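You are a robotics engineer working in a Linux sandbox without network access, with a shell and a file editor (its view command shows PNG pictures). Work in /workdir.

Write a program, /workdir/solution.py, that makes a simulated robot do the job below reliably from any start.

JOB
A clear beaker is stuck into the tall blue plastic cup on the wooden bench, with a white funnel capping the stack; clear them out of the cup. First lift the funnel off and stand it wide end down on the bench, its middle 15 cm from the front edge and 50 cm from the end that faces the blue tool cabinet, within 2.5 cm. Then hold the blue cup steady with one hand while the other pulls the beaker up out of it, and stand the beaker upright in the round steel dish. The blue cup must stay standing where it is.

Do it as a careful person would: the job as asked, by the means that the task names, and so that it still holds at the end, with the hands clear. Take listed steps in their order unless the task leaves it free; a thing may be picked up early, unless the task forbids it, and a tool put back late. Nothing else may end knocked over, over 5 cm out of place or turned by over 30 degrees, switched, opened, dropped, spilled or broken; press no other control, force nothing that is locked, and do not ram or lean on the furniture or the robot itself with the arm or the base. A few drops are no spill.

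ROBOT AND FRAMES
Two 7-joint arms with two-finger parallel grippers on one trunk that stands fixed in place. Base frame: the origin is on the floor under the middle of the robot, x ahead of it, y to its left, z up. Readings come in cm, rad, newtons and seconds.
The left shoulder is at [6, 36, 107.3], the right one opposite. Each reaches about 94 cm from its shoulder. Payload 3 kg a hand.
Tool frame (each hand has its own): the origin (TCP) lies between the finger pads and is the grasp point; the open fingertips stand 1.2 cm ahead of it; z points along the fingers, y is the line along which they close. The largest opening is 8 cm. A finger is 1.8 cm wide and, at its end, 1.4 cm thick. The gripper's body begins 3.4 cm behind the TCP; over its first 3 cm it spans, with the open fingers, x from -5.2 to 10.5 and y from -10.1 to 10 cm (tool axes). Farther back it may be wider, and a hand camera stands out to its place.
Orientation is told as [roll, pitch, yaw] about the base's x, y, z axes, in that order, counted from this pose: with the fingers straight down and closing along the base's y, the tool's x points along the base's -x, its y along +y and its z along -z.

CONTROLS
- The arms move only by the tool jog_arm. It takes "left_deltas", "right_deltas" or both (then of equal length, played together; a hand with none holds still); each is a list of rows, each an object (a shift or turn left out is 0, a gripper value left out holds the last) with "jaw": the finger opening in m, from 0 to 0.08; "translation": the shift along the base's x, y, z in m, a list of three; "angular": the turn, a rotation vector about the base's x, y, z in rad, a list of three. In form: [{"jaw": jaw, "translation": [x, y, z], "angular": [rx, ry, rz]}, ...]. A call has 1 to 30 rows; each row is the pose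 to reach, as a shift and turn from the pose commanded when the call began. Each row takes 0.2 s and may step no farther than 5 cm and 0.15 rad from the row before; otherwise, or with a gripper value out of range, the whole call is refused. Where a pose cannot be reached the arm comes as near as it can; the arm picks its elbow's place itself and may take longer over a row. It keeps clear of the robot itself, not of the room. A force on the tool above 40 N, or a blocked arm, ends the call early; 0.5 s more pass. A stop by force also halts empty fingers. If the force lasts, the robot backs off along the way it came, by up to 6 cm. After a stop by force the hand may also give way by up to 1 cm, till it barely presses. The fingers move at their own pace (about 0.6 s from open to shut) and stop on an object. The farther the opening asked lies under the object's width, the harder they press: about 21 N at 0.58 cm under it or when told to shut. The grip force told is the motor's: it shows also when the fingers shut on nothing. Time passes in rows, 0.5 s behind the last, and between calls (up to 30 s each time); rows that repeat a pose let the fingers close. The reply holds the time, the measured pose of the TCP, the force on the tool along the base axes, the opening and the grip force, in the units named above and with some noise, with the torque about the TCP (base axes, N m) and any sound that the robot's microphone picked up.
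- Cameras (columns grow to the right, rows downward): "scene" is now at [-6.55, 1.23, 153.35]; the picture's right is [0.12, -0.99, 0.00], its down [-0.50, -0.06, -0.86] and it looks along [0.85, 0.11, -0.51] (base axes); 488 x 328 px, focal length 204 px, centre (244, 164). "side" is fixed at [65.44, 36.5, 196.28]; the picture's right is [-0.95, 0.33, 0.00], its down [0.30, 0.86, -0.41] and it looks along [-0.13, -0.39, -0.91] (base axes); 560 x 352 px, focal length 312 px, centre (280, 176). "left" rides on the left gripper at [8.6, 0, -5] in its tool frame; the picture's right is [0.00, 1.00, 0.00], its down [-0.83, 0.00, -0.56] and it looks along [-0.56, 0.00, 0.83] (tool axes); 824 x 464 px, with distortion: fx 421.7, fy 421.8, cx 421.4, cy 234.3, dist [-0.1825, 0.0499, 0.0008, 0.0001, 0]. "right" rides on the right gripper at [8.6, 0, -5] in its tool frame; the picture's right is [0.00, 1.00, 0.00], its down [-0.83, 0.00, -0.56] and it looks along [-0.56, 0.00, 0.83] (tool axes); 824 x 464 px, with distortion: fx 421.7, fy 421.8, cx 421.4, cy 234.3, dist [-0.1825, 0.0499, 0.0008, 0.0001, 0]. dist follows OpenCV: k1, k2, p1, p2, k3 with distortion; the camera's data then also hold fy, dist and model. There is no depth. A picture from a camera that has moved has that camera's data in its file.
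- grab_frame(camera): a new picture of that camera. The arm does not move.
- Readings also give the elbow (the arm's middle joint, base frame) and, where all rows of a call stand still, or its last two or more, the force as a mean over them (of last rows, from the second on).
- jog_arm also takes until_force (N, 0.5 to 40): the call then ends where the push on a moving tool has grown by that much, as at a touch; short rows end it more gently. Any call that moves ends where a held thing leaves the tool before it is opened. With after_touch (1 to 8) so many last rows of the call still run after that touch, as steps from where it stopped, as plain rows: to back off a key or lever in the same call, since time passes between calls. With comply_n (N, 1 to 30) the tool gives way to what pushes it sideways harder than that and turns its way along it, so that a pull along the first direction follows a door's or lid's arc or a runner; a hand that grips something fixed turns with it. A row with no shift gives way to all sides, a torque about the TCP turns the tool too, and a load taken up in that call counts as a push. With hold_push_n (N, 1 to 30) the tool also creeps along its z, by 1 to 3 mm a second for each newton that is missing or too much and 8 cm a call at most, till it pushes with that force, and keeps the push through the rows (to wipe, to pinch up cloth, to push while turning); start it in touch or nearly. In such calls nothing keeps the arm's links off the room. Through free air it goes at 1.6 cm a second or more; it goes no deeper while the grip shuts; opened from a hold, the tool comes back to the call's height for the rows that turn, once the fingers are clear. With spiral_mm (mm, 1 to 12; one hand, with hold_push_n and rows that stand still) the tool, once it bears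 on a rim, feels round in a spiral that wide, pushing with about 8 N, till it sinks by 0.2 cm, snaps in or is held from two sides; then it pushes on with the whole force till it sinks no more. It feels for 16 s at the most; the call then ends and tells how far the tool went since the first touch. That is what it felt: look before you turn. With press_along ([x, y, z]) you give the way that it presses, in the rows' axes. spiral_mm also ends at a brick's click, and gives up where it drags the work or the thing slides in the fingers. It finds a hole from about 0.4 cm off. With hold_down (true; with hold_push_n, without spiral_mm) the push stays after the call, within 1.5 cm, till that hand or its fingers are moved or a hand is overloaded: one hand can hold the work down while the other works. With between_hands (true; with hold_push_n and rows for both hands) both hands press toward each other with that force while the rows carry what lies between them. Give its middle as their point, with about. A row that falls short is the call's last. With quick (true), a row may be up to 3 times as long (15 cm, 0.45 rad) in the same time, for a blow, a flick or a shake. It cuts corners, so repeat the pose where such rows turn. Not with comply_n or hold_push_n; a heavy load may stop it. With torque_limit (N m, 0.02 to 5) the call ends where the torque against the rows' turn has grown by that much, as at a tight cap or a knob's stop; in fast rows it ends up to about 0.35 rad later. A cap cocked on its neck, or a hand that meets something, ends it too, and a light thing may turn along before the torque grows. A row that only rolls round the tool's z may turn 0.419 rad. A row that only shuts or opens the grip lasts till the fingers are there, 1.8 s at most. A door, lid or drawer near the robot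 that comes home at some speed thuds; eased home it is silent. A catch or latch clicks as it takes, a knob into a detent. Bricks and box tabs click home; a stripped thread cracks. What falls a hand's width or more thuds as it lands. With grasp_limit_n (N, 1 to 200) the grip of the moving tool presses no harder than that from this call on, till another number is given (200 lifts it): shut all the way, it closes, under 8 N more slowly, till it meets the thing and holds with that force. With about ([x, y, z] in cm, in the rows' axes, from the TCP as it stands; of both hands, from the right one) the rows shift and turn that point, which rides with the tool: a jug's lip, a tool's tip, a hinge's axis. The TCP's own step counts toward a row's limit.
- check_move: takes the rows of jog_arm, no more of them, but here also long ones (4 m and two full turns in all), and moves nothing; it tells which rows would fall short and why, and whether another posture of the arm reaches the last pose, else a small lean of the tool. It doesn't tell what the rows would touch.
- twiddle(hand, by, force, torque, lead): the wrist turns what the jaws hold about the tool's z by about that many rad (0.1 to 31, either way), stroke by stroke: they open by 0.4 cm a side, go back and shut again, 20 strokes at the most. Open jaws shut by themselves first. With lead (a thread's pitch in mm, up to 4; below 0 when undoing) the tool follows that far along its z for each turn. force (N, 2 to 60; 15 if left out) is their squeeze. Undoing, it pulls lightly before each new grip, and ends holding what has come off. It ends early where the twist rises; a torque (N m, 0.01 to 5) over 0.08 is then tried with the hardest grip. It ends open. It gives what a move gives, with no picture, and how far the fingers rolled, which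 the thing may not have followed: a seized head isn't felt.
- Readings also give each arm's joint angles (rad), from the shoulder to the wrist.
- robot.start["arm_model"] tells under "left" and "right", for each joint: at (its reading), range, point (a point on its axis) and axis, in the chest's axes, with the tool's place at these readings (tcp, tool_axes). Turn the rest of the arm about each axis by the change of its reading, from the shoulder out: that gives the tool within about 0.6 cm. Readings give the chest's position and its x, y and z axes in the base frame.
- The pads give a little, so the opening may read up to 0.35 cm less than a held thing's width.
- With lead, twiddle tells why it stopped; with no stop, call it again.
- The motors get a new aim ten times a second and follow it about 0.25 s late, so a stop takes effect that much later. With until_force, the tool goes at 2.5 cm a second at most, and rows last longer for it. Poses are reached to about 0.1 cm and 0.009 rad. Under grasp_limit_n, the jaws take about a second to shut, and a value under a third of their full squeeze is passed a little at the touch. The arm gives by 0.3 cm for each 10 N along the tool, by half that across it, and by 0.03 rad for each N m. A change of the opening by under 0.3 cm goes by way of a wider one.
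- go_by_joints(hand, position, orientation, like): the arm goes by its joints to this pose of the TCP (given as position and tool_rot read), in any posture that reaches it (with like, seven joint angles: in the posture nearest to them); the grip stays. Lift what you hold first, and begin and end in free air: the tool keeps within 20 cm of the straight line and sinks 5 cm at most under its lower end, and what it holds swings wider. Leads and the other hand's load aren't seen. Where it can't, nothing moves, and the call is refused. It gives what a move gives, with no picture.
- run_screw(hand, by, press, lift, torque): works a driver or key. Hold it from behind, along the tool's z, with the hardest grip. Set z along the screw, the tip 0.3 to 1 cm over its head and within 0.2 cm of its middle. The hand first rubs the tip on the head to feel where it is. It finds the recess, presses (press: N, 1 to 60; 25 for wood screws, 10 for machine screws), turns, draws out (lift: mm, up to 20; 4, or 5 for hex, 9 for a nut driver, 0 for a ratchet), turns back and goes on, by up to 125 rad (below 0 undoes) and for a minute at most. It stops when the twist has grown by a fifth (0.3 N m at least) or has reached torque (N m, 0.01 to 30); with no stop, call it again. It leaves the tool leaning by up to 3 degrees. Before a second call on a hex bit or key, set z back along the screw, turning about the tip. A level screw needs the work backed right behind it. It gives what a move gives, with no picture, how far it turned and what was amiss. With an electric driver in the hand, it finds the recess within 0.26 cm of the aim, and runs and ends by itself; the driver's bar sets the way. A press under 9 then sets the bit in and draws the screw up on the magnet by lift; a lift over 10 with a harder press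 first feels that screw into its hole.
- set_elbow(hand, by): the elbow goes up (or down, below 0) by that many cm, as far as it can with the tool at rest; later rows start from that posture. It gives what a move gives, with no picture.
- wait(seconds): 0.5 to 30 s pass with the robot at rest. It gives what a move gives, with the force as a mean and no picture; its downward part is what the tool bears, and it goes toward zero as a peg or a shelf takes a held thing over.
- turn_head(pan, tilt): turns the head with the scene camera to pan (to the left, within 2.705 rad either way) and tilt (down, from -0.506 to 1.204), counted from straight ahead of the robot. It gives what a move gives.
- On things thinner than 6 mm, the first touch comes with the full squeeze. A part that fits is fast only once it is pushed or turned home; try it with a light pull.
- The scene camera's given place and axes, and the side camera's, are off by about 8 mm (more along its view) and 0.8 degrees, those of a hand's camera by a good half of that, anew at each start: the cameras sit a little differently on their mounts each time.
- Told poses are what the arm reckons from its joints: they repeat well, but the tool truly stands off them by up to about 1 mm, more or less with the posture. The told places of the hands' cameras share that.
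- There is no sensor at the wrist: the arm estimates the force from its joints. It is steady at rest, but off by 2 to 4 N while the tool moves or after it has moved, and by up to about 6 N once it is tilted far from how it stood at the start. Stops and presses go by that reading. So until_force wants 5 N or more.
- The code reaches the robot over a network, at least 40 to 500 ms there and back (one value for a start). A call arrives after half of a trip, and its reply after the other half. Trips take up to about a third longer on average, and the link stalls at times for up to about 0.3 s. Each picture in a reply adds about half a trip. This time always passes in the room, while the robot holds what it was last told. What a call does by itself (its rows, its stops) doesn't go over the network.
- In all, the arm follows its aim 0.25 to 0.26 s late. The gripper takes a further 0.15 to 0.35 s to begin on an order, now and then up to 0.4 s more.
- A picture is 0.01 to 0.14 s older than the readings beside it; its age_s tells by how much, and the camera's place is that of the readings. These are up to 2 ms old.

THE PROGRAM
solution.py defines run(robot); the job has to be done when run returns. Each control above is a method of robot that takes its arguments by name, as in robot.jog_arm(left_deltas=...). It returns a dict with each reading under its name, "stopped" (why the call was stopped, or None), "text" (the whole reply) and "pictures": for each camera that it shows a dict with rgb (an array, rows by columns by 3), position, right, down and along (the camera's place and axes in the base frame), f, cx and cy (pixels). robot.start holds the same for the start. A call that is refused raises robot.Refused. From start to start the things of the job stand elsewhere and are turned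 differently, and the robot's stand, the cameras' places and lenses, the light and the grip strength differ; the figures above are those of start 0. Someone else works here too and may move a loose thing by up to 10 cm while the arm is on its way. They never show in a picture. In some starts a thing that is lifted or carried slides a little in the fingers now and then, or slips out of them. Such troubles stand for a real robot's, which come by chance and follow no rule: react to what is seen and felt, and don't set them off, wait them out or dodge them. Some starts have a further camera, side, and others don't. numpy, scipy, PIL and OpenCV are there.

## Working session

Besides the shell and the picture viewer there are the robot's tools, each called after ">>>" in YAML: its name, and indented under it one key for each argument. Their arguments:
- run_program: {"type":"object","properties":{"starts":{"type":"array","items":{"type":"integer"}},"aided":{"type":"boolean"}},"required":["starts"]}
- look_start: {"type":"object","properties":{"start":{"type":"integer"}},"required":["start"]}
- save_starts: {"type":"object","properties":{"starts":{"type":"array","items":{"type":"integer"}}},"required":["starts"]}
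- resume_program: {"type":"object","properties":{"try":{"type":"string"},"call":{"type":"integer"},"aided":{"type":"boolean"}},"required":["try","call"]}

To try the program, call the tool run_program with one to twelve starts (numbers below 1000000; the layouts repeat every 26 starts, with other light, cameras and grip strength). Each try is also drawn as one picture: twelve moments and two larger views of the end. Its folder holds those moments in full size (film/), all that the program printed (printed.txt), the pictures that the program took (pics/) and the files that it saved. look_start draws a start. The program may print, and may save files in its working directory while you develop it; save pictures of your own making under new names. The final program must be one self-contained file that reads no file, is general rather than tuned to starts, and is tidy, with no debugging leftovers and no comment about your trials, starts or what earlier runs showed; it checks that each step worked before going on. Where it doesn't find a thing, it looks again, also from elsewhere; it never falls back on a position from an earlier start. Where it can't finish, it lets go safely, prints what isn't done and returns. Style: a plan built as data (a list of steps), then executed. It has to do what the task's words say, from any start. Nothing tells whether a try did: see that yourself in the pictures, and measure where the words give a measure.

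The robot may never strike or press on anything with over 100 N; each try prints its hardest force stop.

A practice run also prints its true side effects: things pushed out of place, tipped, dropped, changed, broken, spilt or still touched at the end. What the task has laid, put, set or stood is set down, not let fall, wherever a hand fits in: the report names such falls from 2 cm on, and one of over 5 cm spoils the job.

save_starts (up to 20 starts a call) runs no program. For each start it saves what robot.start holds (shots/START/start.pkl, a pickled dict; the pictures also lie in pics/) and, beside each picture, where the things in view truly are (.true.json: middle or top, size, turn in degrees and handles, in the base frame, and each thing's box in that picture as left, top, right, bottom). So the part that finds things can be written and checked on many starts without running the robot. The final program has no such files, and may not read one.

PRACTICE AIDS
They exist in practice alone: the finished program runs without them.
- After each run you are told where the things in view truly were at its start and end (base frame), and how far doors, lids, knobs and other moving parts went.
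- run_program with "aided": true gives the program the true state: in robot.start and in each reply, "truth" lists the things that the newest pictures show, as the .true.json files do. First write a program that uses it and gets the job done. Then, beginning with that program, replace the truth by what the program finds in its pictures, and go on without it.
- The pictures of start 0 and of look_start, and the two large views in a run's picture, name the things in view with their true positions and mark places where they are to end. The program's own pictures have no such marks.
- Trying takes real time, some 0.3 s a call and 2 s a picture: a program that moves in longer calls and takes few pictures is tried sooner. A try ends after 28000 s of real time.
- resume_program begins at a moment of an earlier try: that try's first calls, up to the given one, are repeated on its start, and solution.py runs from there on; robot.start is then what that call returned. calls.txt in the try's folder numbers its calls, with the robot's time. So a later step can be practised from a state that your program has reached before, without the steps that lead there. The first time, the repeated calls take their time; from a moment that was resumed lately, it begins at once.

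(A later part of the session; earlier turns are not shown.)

View /workdir/dev/m1.png

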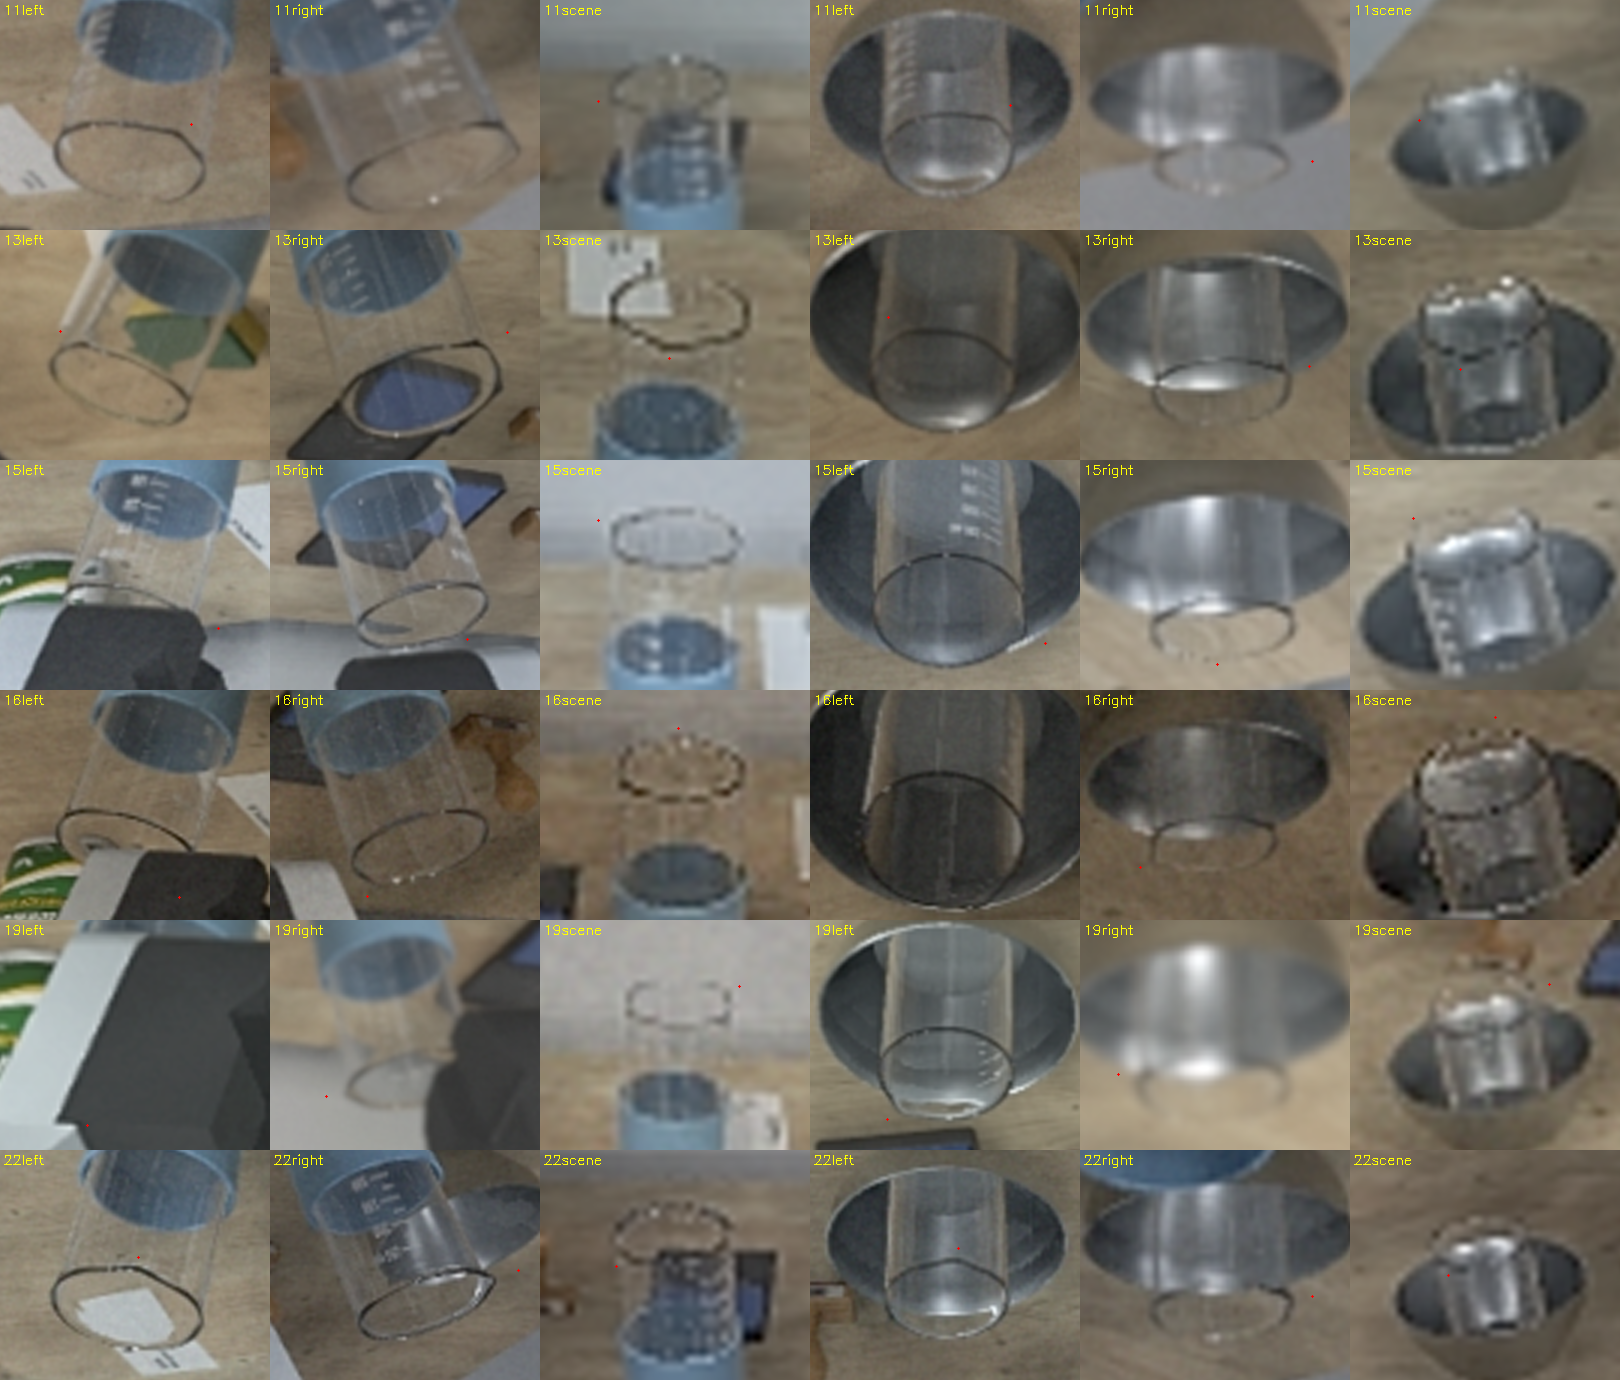

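```bash
cd /workdir && ls && ls src dev && cat src/a_head.py src/b1_view.py
```

```text
__pycache__
dev
pics
runs
shots
solution.py
src
start0
tools_list.py
dev:
base0.py
cam.py
common.py
data.py
e1.py
e2.py
e3.py
e4.py
kin0.py
kin1.py
m1.png
m2.png
m3.png
mont.py
pad.py
slides.py
t1.py
t10.py
t11.py
t12.py
t13.py
t14.py
t15.py
t2.py
t3.py
t4.py
t5.py
t6.py
t7.py
t8.py
t9.py
tones.py
trace.py

src:
a_head.py
b1_view.py
b2_bench.py
b3_things.py
c_arm.py
d_body.py
"""Clear a funnel and a stuck beaker out of a cup with two arms.

Lengths are in cm and angles in rad, in the robot's base frame.
"""
import itertools
import warnings
from dataclasses import astuple, dataclass, field, replace
from functools import cached_property

import cv2
import numpy as np
from scipy import ndimage
from scipy.spatial.transform import Rotation

HANDS = ("left", "right")
OTHER = {"left": "right", "right": "left"}
SIDE = {"left": 1.0, "right": -1.0}
UP = np.array([0.0, 0.0, 1.0])
FINGERS_DOWN = np.diag([-1.0, 1.0, -1.0])


class Setback(Exception):
    """A step did not work out and may be tried again."""


def unit(vectors):
    return vectors / np.maximum(np.linalg.norm(vectors, axis=-1, keepdims=True), 1e-9)


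def turned(rotvec):
    return Rotation.from_rotvec(rotvec).as_matrix()


def turn_between(start, end):
    """The rotation vector, in base axes, from one orientation to another."""
    return Rotation.from_matrix(end @ np.swapaxes(start, -1, -2)).as_rotvec()


def level(heading):
    """The level unit vector(s) with that heading."""
    return np.stack([np.cos(heading), np.sin(heading), np.zeros_like(heading)], -1)


def aimed(heading, dip, camera_up=False):
    """Tool axes with the fingers along a heading, dipped under level, and closing level."""
    heading, dip = np.asarray(heading, float), np.asarray(dip, float)
    z = level(heading) * np.cos(dip)[..., None] - UP * np.sin(dip)[..., None]
    y = level(heading + np.pi / 2) * np.where(camera_up, -1.0, 1.0)[..., None]
    return np.stack([np.cross(y, z), y, z], -1)


def bearing(start, end):
    return np.arctan2(end[1] - start[1], end[0] - start[0])


def apart(a, b):
    """The level distance of two points."""
    return float(np.hypot(a[0] - b[0], a[1] - b[1]))



# ---------------------------------------------------------------- pictures

WOOD_WARMTH = 0.36  # the wood's red less its blue, as a share of its brightness


@dataclass(eq=False)
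class View:
    """One picture, with the camera's told place and colours put right by its mount and cast."""
    camera: str
    picture: dict
    told: tuple           # the camera's place and axes
    blockers: np.ndarray  # balls (x, y, z, radius) that may hide things
    mount: np.ndarray     # shift and turn, in the camera's own axes
    cast: float = 0.0

    def __post_init__(self):
        picture, (place, axes) = self.picture, self.told
        self.origin, self.axes = place + axes @ self.mount[:3], axes @ turned(self.mount[3:])
        self.focal = np.array([picture["f"], picture.get("fy", picture["f"])])
        self.centre = np.array([picture["cx"], picture["cy"]]) - 0.5
        self.dist = np.array(picture.get("dist", np.zeros(5)), float)
        self.size = np.array(picture["rgb"].shape[1::-1])

    def project(self, points):
        """Pixel places of points; those behind or far beside the camera land far outside."""
        local = (points - self.origin) @ self.axes
        flat = local[..., :2] / np.maximum(local[..., 2:], 1e-3)
        squared = np.minimum((flat ** 2).sum(-1, keepdims=True), 4.0)
        k1, k2, p1, p2, k3 = self.dist
        gain = 1 + squared * (k1 + squared * (k2 + squared * k3)) + 2 * flat @ [[p2], [p1]]
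        return np.clip((flat * gain + squared * [p2, p1]) * self.focal + self.centre, -9999, 9999)

    @cached_property
    def colours(self):
        balance = np.exp([-self.cast / 2, 0, self.cast / 2]).astype(np.float32)
        return (cv2.GaussianBlur(self.picture["rgb"].astype(np.float32), (0, 0), 0.7) + 8) * balance

    @cached_property
    def light(self):
        return self.colours.mean(-1)

    @cached_property
    def tint(self):
        return cv2.GaussianBlur(self.colours[..., 0] - self.colours[..., 2], (0, 0), 0.7) / WOOD_WARMTH

    @cached_property
    def warmth(self):
        """About 1 on wood, 0 on grey or white and -1 on the blue cup."""
        return self.tint / cv2.GaussianBlur(self.light, (0, 0), 0.7)

    @cached_property
    def hidden_beyond(self):
        """For each pixel, the distance beyond which a blocker hides things."""
        depth = np.full(self.size[::-1], np.inf, np.float32)
        rays = self.blockers[:, :3] - self.origin
        distances = np.linalg.norm(rays, axis=1)
        for index in np.argsort(-distances):
            ray, distance, radius = rays[index], distances[index], self.blockers[index, 3]
            if ray @ self.axes[:, 2] > 0.3 * distance > 0.35 * radius:
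                rim = ray + circle(ray / distance, 16) * radius / np.sqrt(1 - (radius / distance) ** 2)
                cv2.fillConvexPoly(depth, np.rint(self.project(self.origin + rim)).astype(np.int32), distance)
        return depth

    def frames(self, pixels):
        return ((pixels > 2) & (pixels < self.size - 3)).all(-1)

    def shows(self, points):
        pixels = self.project(points)
        near = np.linalg.norm(points - self.origin, axis=-1) < pick(self.hidden_beyond, pixels)
        return self.frames(pixels) & near

    def trace(self, outline):
        """Pixel places and outward pixel normals of an outline's rows (point, tangent, outward)."""
        points, tangents, outwards = np.moveaxis(outline, -2, 0)
        pixels = self.project(points)
        normals = unit(self.project(points + 0.02 * tangents) - pixels)[..., ::-1] * [1, -1]
        side = ((self.project(points + 0.02 * outwards) - pixels) * normals).sum(-1, keepdims=True)
        return pixels, normals * np.sign(side)


def camera_pose(picture):
    return np.array(picture["position"], float), np.array([picture[way] for way in ("right", "down", "along")]).T


def circle(axis, count):
    """Unit vectors all round an axis."""
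    first = unit(np.cross(axis, np.eye(3)[np.argmin(np.abs(axis))]))
    angles = np.arange(count)[:, None] * 2 * np.pi / count
    return first * np.cos(angles) + np.cross(axis, first) * np.sin(angles)


def pick(image, pixels):
    """The image's values at the nearest pixels."""
    column, row = np.moveaxis(np.clip(pixels + 0.5, 0, np.array(image.shape[1::-1]) - 1).astype(int), -1, 0)
    return image[row, column]


def straight_edge(start, end, outward, count):
    """The outline rows of a straight edge."""
    points = np.linspace(start, end, count)
    return np.stack(np.broadcast_arrays(points, unit(points[-1] - points[0]), outward), 1)


def growing_darker(light, tint):
    return -rise(light) / 0.2


def growing_lighter(light, tint):
    return rise(light) / 0.2


def growing_warmer(light, tint):
    return rise(tint) / 0.3


def growing_cooler(light, tint):
    return -rise(tint) / 0.3


def any_change(light, tint):
    return np.hypot(rise(light) / 0.15, np.maximum(rise(tint), 0) / 0.25)


def rise(values):
    """How much the values that Edges.near samples grow outward over two pixels."""
    return np.roll(values, -2, 1) - np.roll(values, 2, 1)


@dataclass
class Edges:
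    """Edges found in a picture for the rows of an outline; the weights run from 0 to 1."""
    pixels: np.ndarray
    normals: np.ndarray
    weights: np.ndarray

    @classmethod
    def near(cls, view, pixels, normals, reach, kind):
        """Find where kind(light, tint) peaks along the normals, within reach of the pixels."""
        steps = np.arange(-reach - 2, reach + 2.1, 0.5)
        places = (pixels[:, None] + steps[:, None] * normals[:, None]).transpose(2, 0, 1)[::-1]
        light, tint = (ndimage.map_coordinates(image, places, order=1, mode="nearest")
                       for image in (view.light, view.tint))
        brightness = light.mean(1, keepdims=True)
        strengths = kind(light / brightness, tint / brightness)
        best = 4 + strengths[:, 4:-4].argmax(1)
        before, peak, after = (strengths[np.arange(len(best)), best + step] for step in (-1, 0, 1))
        shift = np.clip((before - after) / np.minimum(before + after - 2 * peak, -1e-6) / 4, -0.25, 0.25)
        found = pixels + (steps[best] + shift)[:, None] * normals
        return cls(found, normals, np.clip(peak, 0, 1) * (peak >= np.maximum(before, after)) * view.frames(found))

    def misfit(self, pixels):
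        return ((pixels - self.pixels) * self.normals).sum(1) * self.weights


def best_fit(misfit, start, guess, spread):
    """The values that make a misfit small, leaving outliers aside and keeping near a guess."""
    values = np.array(start, float)
    for scale in (4.0, 2.0, 1.0, 0.7):
        errors = misfit(values)
        slopes = np.array([misfit(values + step) - errors for step in np.diag(1e-3 * spread)]) * 1e3
        weighted = slopes / (1 + (errors / scale) ** 2)
        values = values - spread * np.linalg.solve(weighted @ slopes.T + np.eye(len(values)),
                                                   weighted @ errors + (values - guess) / spread)
    return values
```

```bash
cd /workdir && cat src/b2_bench.py src/b3_things.py
```

```text
# ---------------------------------------------------------------- the bench and the cameras' mounts

BENCH_HEIGHT, BOARD_THICKNESS = 90.0, 4.0
# Edges of a dark finger pad in the tool frame, y counted from its face: start, end, outward, points.
PAD_EDGES = [
    ((0.70, 0.34, 1.19), (0.70, 0.80, 1.19), (0.6, 0, 0.8), 12),
    ((0.90, 0.94, -0.32), (0.90, 0.94, 0.85), (0, 1, 0), 14),
    ((0.75, 0.83, -0.47), (-0.60, 0.83, -0.47), (0, 1, 0), 12),
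    ((-0.91, 0.22, -0.44), (-0.91, 0.72, -0.44), (-0.6, 0, -0.8), 6)]
MOUNT_SPREAD = np.array([0.27, 0.27, 0.55, 0.005, 0.005, 0.005])
CAMERAS = (*HANDS, "scene")


@dataclass
class Bench:
    """The bench's board. Its edges are measured along its own axes: inward, and to the left."""
    yaw: float
    front: float
    back: float
    right: float
    left: float
    top: float = BENCH_HEIGHT
    thickness: float = BOARD_THICKNESS

    @cached_property
    def axes(self):
        return turned(self.yaw * UP)

    def place(self, inward, leftward):
        return np.stack(np.broadcast_arrays(inward, leftward, self.top), -1) @ self.axes.T

    def grid(self, step, margin):
        inward = np.arange(self.front + margin, self.back - margin, step)
        return self.place(inward[:, None], np.arange(self.right + margin, self.left - margin, step))

    def distance(self, points):
        """Distance of points from the bench and from the wall behind it."""
        inward = points @ self.axes[:, 0]
        out, over = self.front - inward, points[..., 2] - self.top
        board = np.hypot(np.maximum(out, 0), np.maximum(over, 0)) + np.minimum(np.maximum(out, over), 0)
        return np.minimum(board, self.back - inward)

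    def outline(self):
        """Where the wood ends, seen from above and in front."""
        inward, leftward = self.axes.T[:2]
        front, back = (self.place(edge, [self.right + 3, self.left - 3]) for edge in (self.front, self.back))
        right, left = (self.place([self.front + 2, self.back - 2], edge) for edge in (self.right, self.left))
        return np.concatenate([
            straight_edge(*front - self.thickness * UP, -inward, 90), straight_edge(*back, inward, 60),
            straight_edge(*right, -leftward, 40), straight_edge(*left, leftward, 40)])


def colour_cast(view):
    """The warmth that grey has in a picture which shows much grey and much wood."""
    counts, bounds = np.histogram(view.warmth * WOOD_WARMTH + view.cast, np.arange(-0.5, 1.0, 0.01))
    counts, gap = ndimage.gaussian_filter1d(counts.astype(float), 3), round(100 * WOOD_WARMTH)
    return bounds[np.argmax(counts[:-gap] * counts[gap:])] + 0.005


def best_span(places, scores):
    """The range of places whose scores add up to the most, and that sum."""
    low = places.min()
    sums = np.append(0, np.cumsum(np.bincount((places - low).astype(int), scores)))
    end = np.argmax(sums - np.minimum.accumulate(sums))
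    start = np.argmin(sums[:end + 1])
    return low + start, low + end, sums[end] - sums[start]


def rough_bench(views):
    """The rectangle at bench height that best covers what all pictures show as wood."""
    grid = np.stack(np.broadcast_arrays(np.arange(20, 160)[:, None], np.arange(-130, 130), BENCH_HEIGHT), -1)
    points = grid.reshape(-1, 3)
    scores = sum(view.shows(points) * np.where(pick(view.warmth, view.project(points)) > 0.5, 1, -3)
                 for view in views)
    candidates = []
    for yaw in np.radians(np.arange(-20, 21)):
        inward, leftward, _ = (points @ turned(yaw * UP)).T
        front, back, right, left = 60, 100, -200, 200
        for _ in range(2):
            right, left, _ = best_span(leftward, scores * (inward > front) * (inward < back))
            front, back, total = best_span(inward, scores * (leftward > right) * (leftward < left))
        candidates.append((total, yaw, front + 1, back, right, left))
    bench = Bench(*max(candidates)[1:])
    if bench.back - bench.front < 30 or bench.left - bench.right < 80:
        raise Setback("the bench was not found")
    return bench


def pad_outlines(place, axes, width):
    """The outlines of the two finger pads of a hand."""
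    rows = np.concatenate([straight_edge(*edge) for edge in PAD_EDGES])
    rows[:, 0, 1] += width / 2
    rows = np.stack([rows, rows * [1, -1, 1]]) @ axes.T
    rows[:, :, 0] += place
    return rows


def rough_mount(views, pads):
    """The mount that puts a hand's pads where the pictures of its camera show them."""
    shifts = np.stack(np.meshgrid(np.arange(-60, 61), np.arange(-70, 71)), -1).reshape(-1, 1, 2)
    found = []
    for finger in range(2):
        score = 0
        for view, outlines in zip(views, pads):
            pixels, normals = view.trace(outlines[finger])
            outer, inner = (pick(view.light, pixels + shifts + step * normals) for step in (2, -2))
            score = score + (np.clip(np.log(outer / inner), -0.3, 0.7) * view.frames(pixels + shifts)).sum(1)
        found.append((pixels + shifts[score.argmax()], normals, np.ones(len(pixels))))
    edges = Edges(*map(np.concatenate, zip(*found)))
    points = np.concatenate(pads[-1])[:, 0]
    return best_fit(lambda mount: edges.misfit(replace(views[-1], mount=mount).project(points)),
                    views[-1].mount, np.zeros(6), MOUNT_SPREAD)


def calibrate(views, pads):
    """Fit the bench and the cameras' mounts to the edges of the board and of the finger pads.

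    pads holds for each view the outlines of its own hand's pads, if it has a hand.
    """
    mounts = {"scene": np.zeros(6)}
    for hand in HANDS:
        mounts[hand] = rough_mount(*zip(*((view, pad) for view, pad in zip(views, pads) if view.camera == hand)))
    views = [replace(view, mount=mounts[view.camera]) for view in views]
    pads = [np.reshape(pad, (-1, 3, 3)) for pad in pads]
    bench = astuple(rough_bench(views))
    values = np.concatenate([bench] + [mounts[camera] for camera in CAMERAS])
    guess = np.concatenate([bench, np.zeros(18)])
    spread = np.concatenate([[0.05, 3, 3, 3, 3, 1, 0.2], MOUNT_SPREAD, MOUNT_SPREAD, 1.8 * MOUNT_SPREAD])

    def unpack(values):
        return Bench(*values[:7]), dict(zip(CAMERAS, values[7:].reshape(3, 6)))

    def placed(values):
        bench, mounts = unpack(values)
        return bench.outline(), [replace(view, mount=mounts[view.camera]) for view in views]

    def misfit(values):
        board, cameras = placed(values)
        return np.concatenate([edges.misfit(camera.project(rows[:, 0]))
                               for camera, pad, pair in zip(cameras, pads, found)
                               for edges, rows in zip(pair, (board, pad))])

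    for reach in (12, 6, 3, 2):
        board, cameras = placed(values)
        found = []
        for view, camera, pad in zip(views, cameras, pads):
            wood = Edges.near(view, *camera.trace(board), reach, growing_cooler)
            wood.weights *= view.shows(board[:, 0])
            fingers = Edges.near(view, *camera.trace(pad), min(reach, 4), growing_lighter)
            found.append((wood, fingers))
        values = best_fit(misfit, values, guess, spread)
    calibrate.debug = (found, placed(values), pads)
    return unpack(values)


# ---------------------------------------------------------------- finding the things

def blue(warmth):
    return np.clip(-1.5 * warmth - 0.3, 0, 1)


def colourless(warmth):
    return np.clip(1.6 - 2 * np.abs(warmth), 0, 1)


@dataclass(frozen=True)
class Shape:
    """A thing that is round about its axis."""
    name: str
    profile: tuple  # (radius, height) from the foot upward
    colour: object  # how well a warmth suits the thing, from 0 to 1
    edge: object    # what its outline looks like, going outward

    def outline(self, foot, eye, axis=UP):
        """The rows (point, tangent, outward) of the silhouette that an eye sees."""
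        corners = np.array(self.profile, float)
        runs = unit(np.diff(corners, axis=0))
        faces = np.vstack([[0, -1], runs[:, ::-1] * [1, -1], [0, 1]])
        rise_ = (eye - foot) @ axis
        toward = eye - foot - rise_ * axis
        distance, toward = np.linalg.norm(toward), unit(toward)
        aside = np.cross(axis, toward)
        points, tangents = [], []
        for index, (radius, height) in enumerate(corners):
            spokes = circle(axis, round(2 * np.pi * radius / 0.5))
            below, above = (face @ [spokes @ toward * distance - radius, np.full(len(spokes), rise_ - height)]
                            for face in faces[index:index + 2])
            if faces[index + 1, 1] > faces[index, 1]:
                spokes = spokes[(below > 0) != (above > 0)]
                points += list(foot + radius * spokes + height * axis)
                tangents += list(np.cross(axis, spokes))
        for start, end, run, (out, up) in zip(corners, corners[1:], runs, faces[1:]):
            for radius, height in np.linspace(start, end, round(np.linalg.norm(end - start) / 0.5) + 2)[1:-1]:
                cosine = (radius - up / out * (rise_ - height)) / distance
                for sine in np.sqrt(1 - cosine ** 2) * np.array([-1, 1]) if abs(cosine) < 1 else []:
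                    spoke = cosine * toward + sine * aside
                    points.append(foot + radius * spoke + height * axis)
                    tangents.append(run[0] * spoke + run[1] * axis)
        points, tangents = np.array(points), np.array(tangents)
        outwards = unit(np.cross(tangents, points - eye))
        middles = foot + np.clip((points - foot) @ axis, *np.array([[0.9, 0.1], [0.1, 0.9]]) @ corners[[0, -1], 1])[:, None] * axis
        outwards *= np.sign((outwards * (points - middles)).sum(1, keepdims=True))
        return np.stack([points, tangents, outwards], 1)


CUP = Shape("cup", ((3.24, 0.15), (3.85, 15.0)), blue, growing_warmer)
FUNNEL = Shape("funnel", ((5.73, 0.0), (5.73, 0.6), (0.84, 7.2), (0.6, 12.5)), colourless, any_change)
DISH = Shape("dish", ((6.95, 5.85), (6.95, 6.0)), colourless, growing_warmer)


def fit_outline(shape, views, foot, spread=(2.0, 2.0, 0.01), reaches=(1.2, 0.5, 0.25)):
    """Move a standing thing onto its edges. Give its foot, and which share of its outline agrees."""
    guess, spread = foot, np.array(spread)
    for reach in reaches:
        found = []
        for view in views:
            rows = shape.outline(foot, view.origin)
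            rows = rows[view.shows(rows[:, 0])]
            scale = view.focal[0] / np.linalg.norm(foot + shape.profile[-1][1] / 2 * UP - view.origin)
            edges = Edges.near(view, *view.trace(rows), max(round(reach * scale), 2), shape.edge)
            found.append((view, rows[:, 0] - foot, edges, max(1.0, 0.06 * scale)))
        foot = best_fit(lambda foot: np.concatenate([edges.misfit(view.project(points + foot)) / slack
                                                     for view, points, edges, slack in found]), foot, guess, spread)
    agreed = [(np.abs(edges.misfit(view.project(points + foot))) < 1.2 * slack * edges.weights) & (edges.weights > 0.4)
              for view, points, edges, slack in found]
    fit_outline.debug = found, agreed
    agreed = np.concatenate(agreed)
    return foot, agreed.sum() / max(len(agreed), 40)
```

```bash
cd /workdir && cat src/c_arm.py src/d_body.py
```

```text
# ---------------------------------------------------------------- the arms

# Balls that cover the right arm, stretched upward: link, place from the shoulder, radius.
LINK_BALLS = [
    (2, 0, 0, 17, 5.8), (3, 0, 0, 24, 5.8), (3, 8.2, 5.8, 31.6, 5.7), (3, 6, 0, 31.6, 5.8),
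    (4, 8.2, -5.8, 31.6, 5.7), (4, 0, 0, 40, 5.8), (5, 0, 0, 47, 5.8), (5, 0, 4.5, 52, 4.8),
    (5, 0, 8, 57, 4.0), (5, 0, 9, 63, 4.0), (5, 0, 8.2, 70, 5.2), (5, 0, 3, 70, 5.4),
    (6, 0, -0.7, 70, 5.2), (6, -4.4, 0, 69.5, 5.2), (6, -8.8, 0, 66.3, 5.0),
    (6, -8.8, 0, 72, 4.8), (7, -8.8, 0, 77.5, 4.7)]
# Balls that cover the hand, in the tool frame: what stands out from it, then palm and fingers.
FITTING_BALLS = [
    (9.2, 0, -6.1, 2.1), (6.6, 0, -7.3, 1.0), (4.3, 0, -8.2, 1.0), (0, -6.2, -12.7, 3.0),
    (0, 6.2, -12.7, 3.0), (-3.6, -3.3, -6.3, 2.0), (-3.6, 0, -6.3, 2.0), (-3.6, 3.3, -6.3, 2.0)]
PALM_BALLS = (
    [(0, y, -5.3, 2.3) for y in np.linspace(-8.2, 8.2, 7)]
    + [(0, y, -8.4, 2.7) for y in np.linspace(-7.9, 7.9, 6)]
    + [(0, y, 0.3, 1.1) for y in (-4.7, 4.7)] + [(0, y, -1.8, 1.3) for y in (-5.2, 5.2)])
STRAIGHT_ELBOW, FOLDED_ELBOW = 0.467, 2.7
PALM_BEHIND, PALM_HALF_WIDTH = 3.4, 2.0


class Arm:
    """Kinematics and bulk of one arm, for many postures at once."""

    def __init__(self, hand, readings):
        model = readings["arm_model"][hand]
        chest, axes = np.array(readings["chest position"]), np.array(readings["chest axes"])
        self.hand = hand
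        self.at = np.array(model["at"])
        self.low, self.high = np.array(model["range"]).T
        self.points = np.array(model["point"]) @ axes + chest
        self.axes = unit(np.array(model["axis"]) @ axes)
        self.skews = np.cross(np.eye(3), self.axes[:, None])
        self.tcp = np.array(model["tcp"]) @ axes + chest
        self.tool = Rotation.from_matrix((np.array(model["tool_axes"]) @ axes).T).as_matrix()
        self.shoulder = self.points[0]

        stretched = self.frames(np.zeros((1, 7)))
        balls = []
        for link, x, y, z, radius in LINK_BALLS:
            turn, shift = (part[0] for part in stretched[link - 1])
            place = self.shoulder + [x, -SIDE[hand] * y, z]
            balls.append((link - 1, *turn.T @ (place - shift), radius))
        for *place, radius in FITTING_BALLS + PALM_BALLS:
            balls.append((6, *self.tcp + self.tool @ place, radius))
        balls = np.array(balls)
        self.ball_links, self.ball_places, self.radii = balls[:, 0], balls[:, 1:4], balls[:, 4]

    def frames(self, joints):
        turn, shift, frames = np.eye(3), np.zeros(3), []
        for angle, point, skew in zip((joints - self.at).T, self.points, self.skews):
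            angle = angle[:, None, None]
            after = turn @ (np.eye(3) + np.sin(angle) * skew + (1 - np.cos(angle)) * (skew @ skew))
            turn, shift = after, shift + turn @ point - after @ point
            frames.append((turn, shift))
        return frames

    def pose(self, joints):
        turn, shift = self.frames(joints)[-1]
        return turn @ self.tcp + shift, turn @ self.tool

    def balls(self, joints):
        return np.concatenate(
            [self.ball_places[self.ball_links == link] @ turn.transpose(0, 2, 1) + shift[:, None]
             for link, (turn, shift) in enumerate(self.frames(joints))], 1)

    def solve(self, joints, place, axes, rounds):
        """Go toward the poses by least joint motion, as the robot does; also tell the miss."""
        for round_ in range(rounds + 1):
            frames = self.frames(joints)
            turn, shift = frames[-1]
            tcp = turn @ self.tcp + shift
            error = np.hstack([(place - tcp) / 100, turn_between(turn @ self.tool, axes)])
            if round_ == rounds:
                return joints, np.linalg.norm(error * [100, 100, 100, 15, 15, 15], axis=1)
            spins = np.stack([r @ axis for (r, _), axis in zip(frames, self.axes)], 1)
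            hubs = np.stack([r @ point + t for (r, t), point in zip(frames, self.points)], 1)
            effect = np.concatenate([np.cross(spins, tcp[:, None] - hubs) / 100, spins], 2)
            weights = np.linalg.solve(effect.transpose(0, 2, 1) @ effect + 2e-5 * np.eye(6),
                                      error[..., None])
            step = (effect @ weights)[..., 0]
            step *= 0.4 / np.maximum(np.abs(step).max(1, keepdims=True), 0.4)
            joints = np.clip(joints + step, self.low, self.high)

    def follow(self, joints, poses):
        """The postures along straight tool moves through the poses, and the worst miss."""
        track, worst = [joints], np.zeros(len(joints))
        for place, axes in poses:
            start, start_axes = self.pose(joints)
            shift, turn = place - start, turn_between(start_axes, axes)
            length = np.maximum(np.linalg.norm(shift, axis=1) / 3.5, np.linalg.norm(turn, axis=1) / 0.2)
            count = int(np.ceil(max(np.percentile(length, 90), 1)))
            for part in np.arange(1, count + 1) / count:
                joints, miss = self.solve(joints, start + shift * part, turned(turn * part) @ start_axes, 3)
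                track.append(joints)
                worst = np.maximum(worst, miss)
        return np.stack(track, 1), worst

    def guesses(self, place, rng):
        """Varied postures that point the arm roughly at the places."""
        spread = rng.normal(size=(len(place), 7)) * [0, 0.35, 0.8, 0.35, 0, 0.4, 0]
        joints = spread + [0, 0.6, 0, 1.6, 0, 0.6, 0]
        joints[:, 0] = -SIDE[self.hand] * bearing(self.shoulder, place.T) - 0.6 * joints[:, 2]
        for wrist in (4, 6):
            joints[:, wrist] = rng.uniform(self.low[wrist], self.high[wrist], len(place))
        return np.clip(joints, self.low, self.high)

    def slack(self, joints):
        """How far the nearest joint is from the end of its range."""
        return np.minimum(joints - self.low, self.high - joints).min(-1)


# ---------------------------------------------------------------- keeping clear

MAST = [(-7.0, 0.0, 4.0, 70.0, 150.0), (-8.0, 0.0, 9.0, 145.0, 165.0)]


def post_distance(points, post):
    """Distance of points from an upright cylinder (x, y, radius, foot, top); below 0 inside."""
    x, y, radius, foot, top = post
    out = np.hypot(points[..., 0] - x, points[..., 1] - y) - radius
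    over = np.maximum(foot - points[..., 2], points[..., 2] - top)
    return np.hypot(np.maximum(out, 0), np.maximum(over, 0)) + np.minimum(np.maximum(out, over), 0)


@dataclass
class Room:
    """What an arm has to keep clear of. Palm and fingers may go near the handled posts."""
    bench: "Bench"
    posts: list
    handled: list = field(default_factory=list)
    other_balls: np.ndarray = None
    other_radii: np.ndarray = None

    def clearance(self, arm, joints):
        """The least gap in each posture."""
        balls = arm.balls(joints.reshape(-1, 7)).astype(np.float32)
        gaps = self.bench.distance(balls)
        for post in self.posts + MAST:
            gaps = np.minimum(gaps, post_distance(balls, post))
        bulk = slice(0, -len(PALM_BALLS))
        for post in self.handled:
            gaps[:, bulk] = np.minimum(gaps[:, bulk], post_distance(balls[:, bulk], post) + 0.7)
        if self.other_balls is not None:
            for ball, radius in zip(self.other_balls.astype(np.float32), self.other_radii):
                offset = balls - ball
                gaps = np.minimum(gaps, np.sqrt(np.einsum("...i,...i", offset, offset)) - radius - 0.7)
        return (gaps - arm.radii).min(1).reshape(joints.shape[:-1])


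@dataclass
class Move:
    """A chosen way of doing something: its settings, the posture at its key pose, its cost."""
    hand: str
    settings: dict
    joints: np.ndarray
    entry: np.ndarray
    cost: float


def search(arm, joints_now, ranges, layout, samples=1500):
    """The cheapest Move within the ranges of its settings, or None.

    layout(settings) gives the key pose, the ways that lead on from it as (poses, room) with
    the way in (backward) first, and the cost of the settings themselves.
    """
    rng = np.random.default_rng(0)
    low, high = np.array(list(ranges.values()), float).T
    values = rng.uniform(low, high, (samples, len(low)))
    joints = arm.guesses(layout(dict(zip(ranges, values.T)))[0][0], rng)
    best = None
    for rounds, spread in ((30, 0.12), (14, 0.06), (12, 0.03), (10, 0.0)):
        key, ways, _ = layout(dict(zip(ranges, values.T)))
        joints, miss = arm.solve(joints, *key, rounds)
        near = np.argsort(miss)[:max(int((miss < 0.1).sum()), 40)]
        values, joints, miss = values[near], joints[near], miss[near]
        rough = miss + strain(arm, joints[:, None], ways[0][1].clearance(arm, joints))
        near = np.argsort(rough)[:220]
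        values, joints, miss = values[near], joints[near], miss[near]

        _, ways, cost = layout(dict(zip(ranges, values.T)))
        tracks, gap = [], np.inf
        for poses, room in ways:
            track, worst = arm.follow(joints, poses)
            tracks.append(track)
            miss, gap = np.maximum(miss, worst), np.minimum(gap, room.clearance(arm, track).min(1))
        entry, every = tracks[0][:, -1], np.concatenate(tracks, 1)
        travel = sum(np.linalg.norm(np.diff(track, axis=1), axis=2).sum(1) for track in tracks)
        cost = (cost + strain(arm, every, gap) + 5 * miss + 0.08 * travel
                + 0.08 * np.linalg.norm(entry - joints_now, axis=1))
        sound = (miss < 0.08) & (gap > 0.4) & (arm.slack(every).min(1) > 0.02)
        order = np.argsort(cost + 10 * ~sound)
        first = order[0]
        if sound[first] and (best is None or cost[first] < best.cost):
            best = Move(arm.hand, dict(zip(ranges, values[first])), joints[first], entry[first], cost[first])
        parents = np.repeat(order[:25], 8)
        values = np.clip(values[parents] + rng.normal(size=(len(parents), len(low))) * spread * (high - low),
                         low, high)
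        joints = joints[parents] + rng.normal(size=(len(parents), 7)) * 2 * spread
    return best


def strain(arm, track, gap):
    """What it costs to pass near obstacles, near the joints' ends or with a stretched arm."""
    bend = np.maximum(track[..., 3].min(1) - STRAIGHT_ELBOW, 0)
    return (4 * np.exp(-np.maximum(gap, 0) / 1.2) - np.minimum(gap, 0)
            + 3 * np.exp(-arm.slack(track).min(1) / 0.1) + 3 * np.exp(-bend / 0.15))


def joint_route(arm, start, end, room, rng):
    """Postures that lead from start to end in straight joint moves through free air, or None."""
    ends = np.array([start, end])
    end_gaps = room.clearance(arm, ends)

    def free(froms, tos, margin):
        tracks = np.linspace(froms, tos, int(np.abs(tos - froms).max() / 0.1) + 4, axis=1)
        away = np.linalg.norm(tracks[:, :, None] - ends, axis=-1)
        wanted = np.minimum(margin, (end_gaps - 0.3 + 4 * away).min(-1))
        return (room.clearance(arm, tracks) >= wanted).all(1)

    for margin in (4.0, 2.5):
        trees = [[start]], [[end]]
        for _ in range(8):
            pairs = list(itertools.product(*trees))
            pairs = [pairs[index] for index in rng.permutation(len(pairs))[:40]]
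            tips = np.array([(out[-1], back[-1]) for out, back in pairs])
            routes = [np.array(out + back[::-1])
                      for out, back in itertools.compress(pairs, free(tips[:, 0], tips[:, 1], margin))]
            if routes:
                route, kept = min(routes, key=lambda r: np.linalg.norm(np.diff(r, axis=0), axis=1).sum()), []
                while len(route) > 1:
                    seen = free(np.tile(route[0], (len(route) - 1, 1)), route[1:], margin)
                    route = route[1 + np.flatnonzero(seen).max(initial=0):]
                    kept.append(route[0])
                return kept
            for tree in trees:
                paths = [tree[index] for index in rng.integers(len(tree), size=120)]
                froms = np.array([path[-1] for path in paths])
                tos = np.clip(froms + 0.3 * rng.normal(size=froms.shape), arm.low + 0.1, arm.high - 0.1)
                worth = np.minimum(room.clearance(arm, tos), 12) - 3 * np.linalg.norm(tos - ends.mean(0), axis=1)
                good = np.flatnonzero(free(froms, tos, margin) & (tos[:, 3] < FOLDED_ELBOW))
                tree[:] = [paths[i] + [tos[i]] for i in good[np.argsort(-worth[good])[:12]]] + tree[:3]
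    return None

# ---------------------------------------------------------------- driving the robot

class Body:
    """The robot's controls, with its latest readings and the poses that it was told."""

    def __init__(self, robot):
        self.robot = robot
        self.readings = dict(robot.start)
        self.arms = {hand: Arm(hand, robot.start) for hand in HANDS}
        self.told = {hand: self.pose(hand) for hand in HANDS}

    def call(self, control, **arguments):
        try:
            reply = getattr(self.robot, control)(**arguments)
        except self.robot.Refused as refusal:
            raise Setback(f"{control} was refused: {refusal}") from refusal
        self.readings.update(reply)
        return reply

    def pose(self, hand):
        turn = Rotation.from_euler("xyz", self.readings[f"{hand}_tool_rot"]).as_matrix()
        return np.array(self.readings[f"{hand}_position"]), turn @ FINGERS_DOWN

    def joints(self, hand):
        return np.array(self.readings[f"{hand}_joint angles"])

    def width(self, hand):
        return self.readings[f"{hand}_gripper_width"]

    def settle(self, hand, goal, stopped):
        """Note which pose the hand is now told to keep, after a move toward the goal."""
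        place, axes = self.pose(hand)
        there = np.linalg.norm(place - goal[0]) < 0.3 and np.linalg.norm(turn_between(axes, goal[1])) < 0.02
        self.told[hand] = goal if there and not stopped else (place, axes)

    def jog(self, hand, place, axes=None, pace=3.5, **limits):
        """Move straight, easing in and out, at most pace cm a row. Tell why it stopped early."""
        start, start_axes = self.told[hand]
        axes = start_axes if axes is None else axes
        shift, turn = place - start, turn_between(start_axes, axes)
        length = max(np.linalg.norm(shift) / pace, np.linalg.norm(turn) / (0.035 * pace), 0.5)
        count = int(np.ceil(length * np.pi / 2))
        parts = (1 - np.cos(np.pi * np.arange(count + 1) / count)) / 2
        for first in range(0, count, 30):
            rows = [{"translation": (shift * part / 100).tolist(), "angular": (turn * part).tolist()}
                    for part in parts[first + 1:first + 31] - parts[first]]
            stopped = self.call("jog_arm", **{f"{hand}_deltas": rows}, **limits)["stopped"]
            if stopped:
                break
        self.settle(hand, (place, axes), stopped)
        return stopped

    def jaw(self, hand, opening):
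        self.call("jog_arm", **{f"{hand}_deltas": [{"jaw": opening / 100}]})
        return self.width(hand)

    def swing(self, hand, end, splits=4):
        """Go to a posture by the joints, in hops along which the tool runs nearly straight."""
        start = self.joints(hand)
        places, axes = self.arms[hand].pose(np.linspace(start, end, 9))
        stray = np.linalg.norm(places - np.linspace(places[0], places[-1], 9), axis=1).max()
        if not splits or (stray < 8 and np.abs(end - start).max() < 1.8):
            with warnings.catch_warnings(action="ignore"):
                angles = Rotation.from_matrix(axes[-1] @ FINGERS_DOWN).as_euler("xyz")
            try:
                stopped = self.call("go_by_joints", hand=hand, position=places[-1].tolist(),
                                    orientation=angles.tolist(), like=end.tolist())["stopped"]
            except Setback:
                if not splits:
                    raise
            else:
                self.settle(hand, (places[-1], axes[-1]), stopped)
                if stopped:
                    raise Setback(f"the {hand} arm was stopped on its way: {stopped}")
                return
        self.swing(hand, (start + end) / 2, splits - 1)
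        self.swing(hand, end, splits - 1)
```

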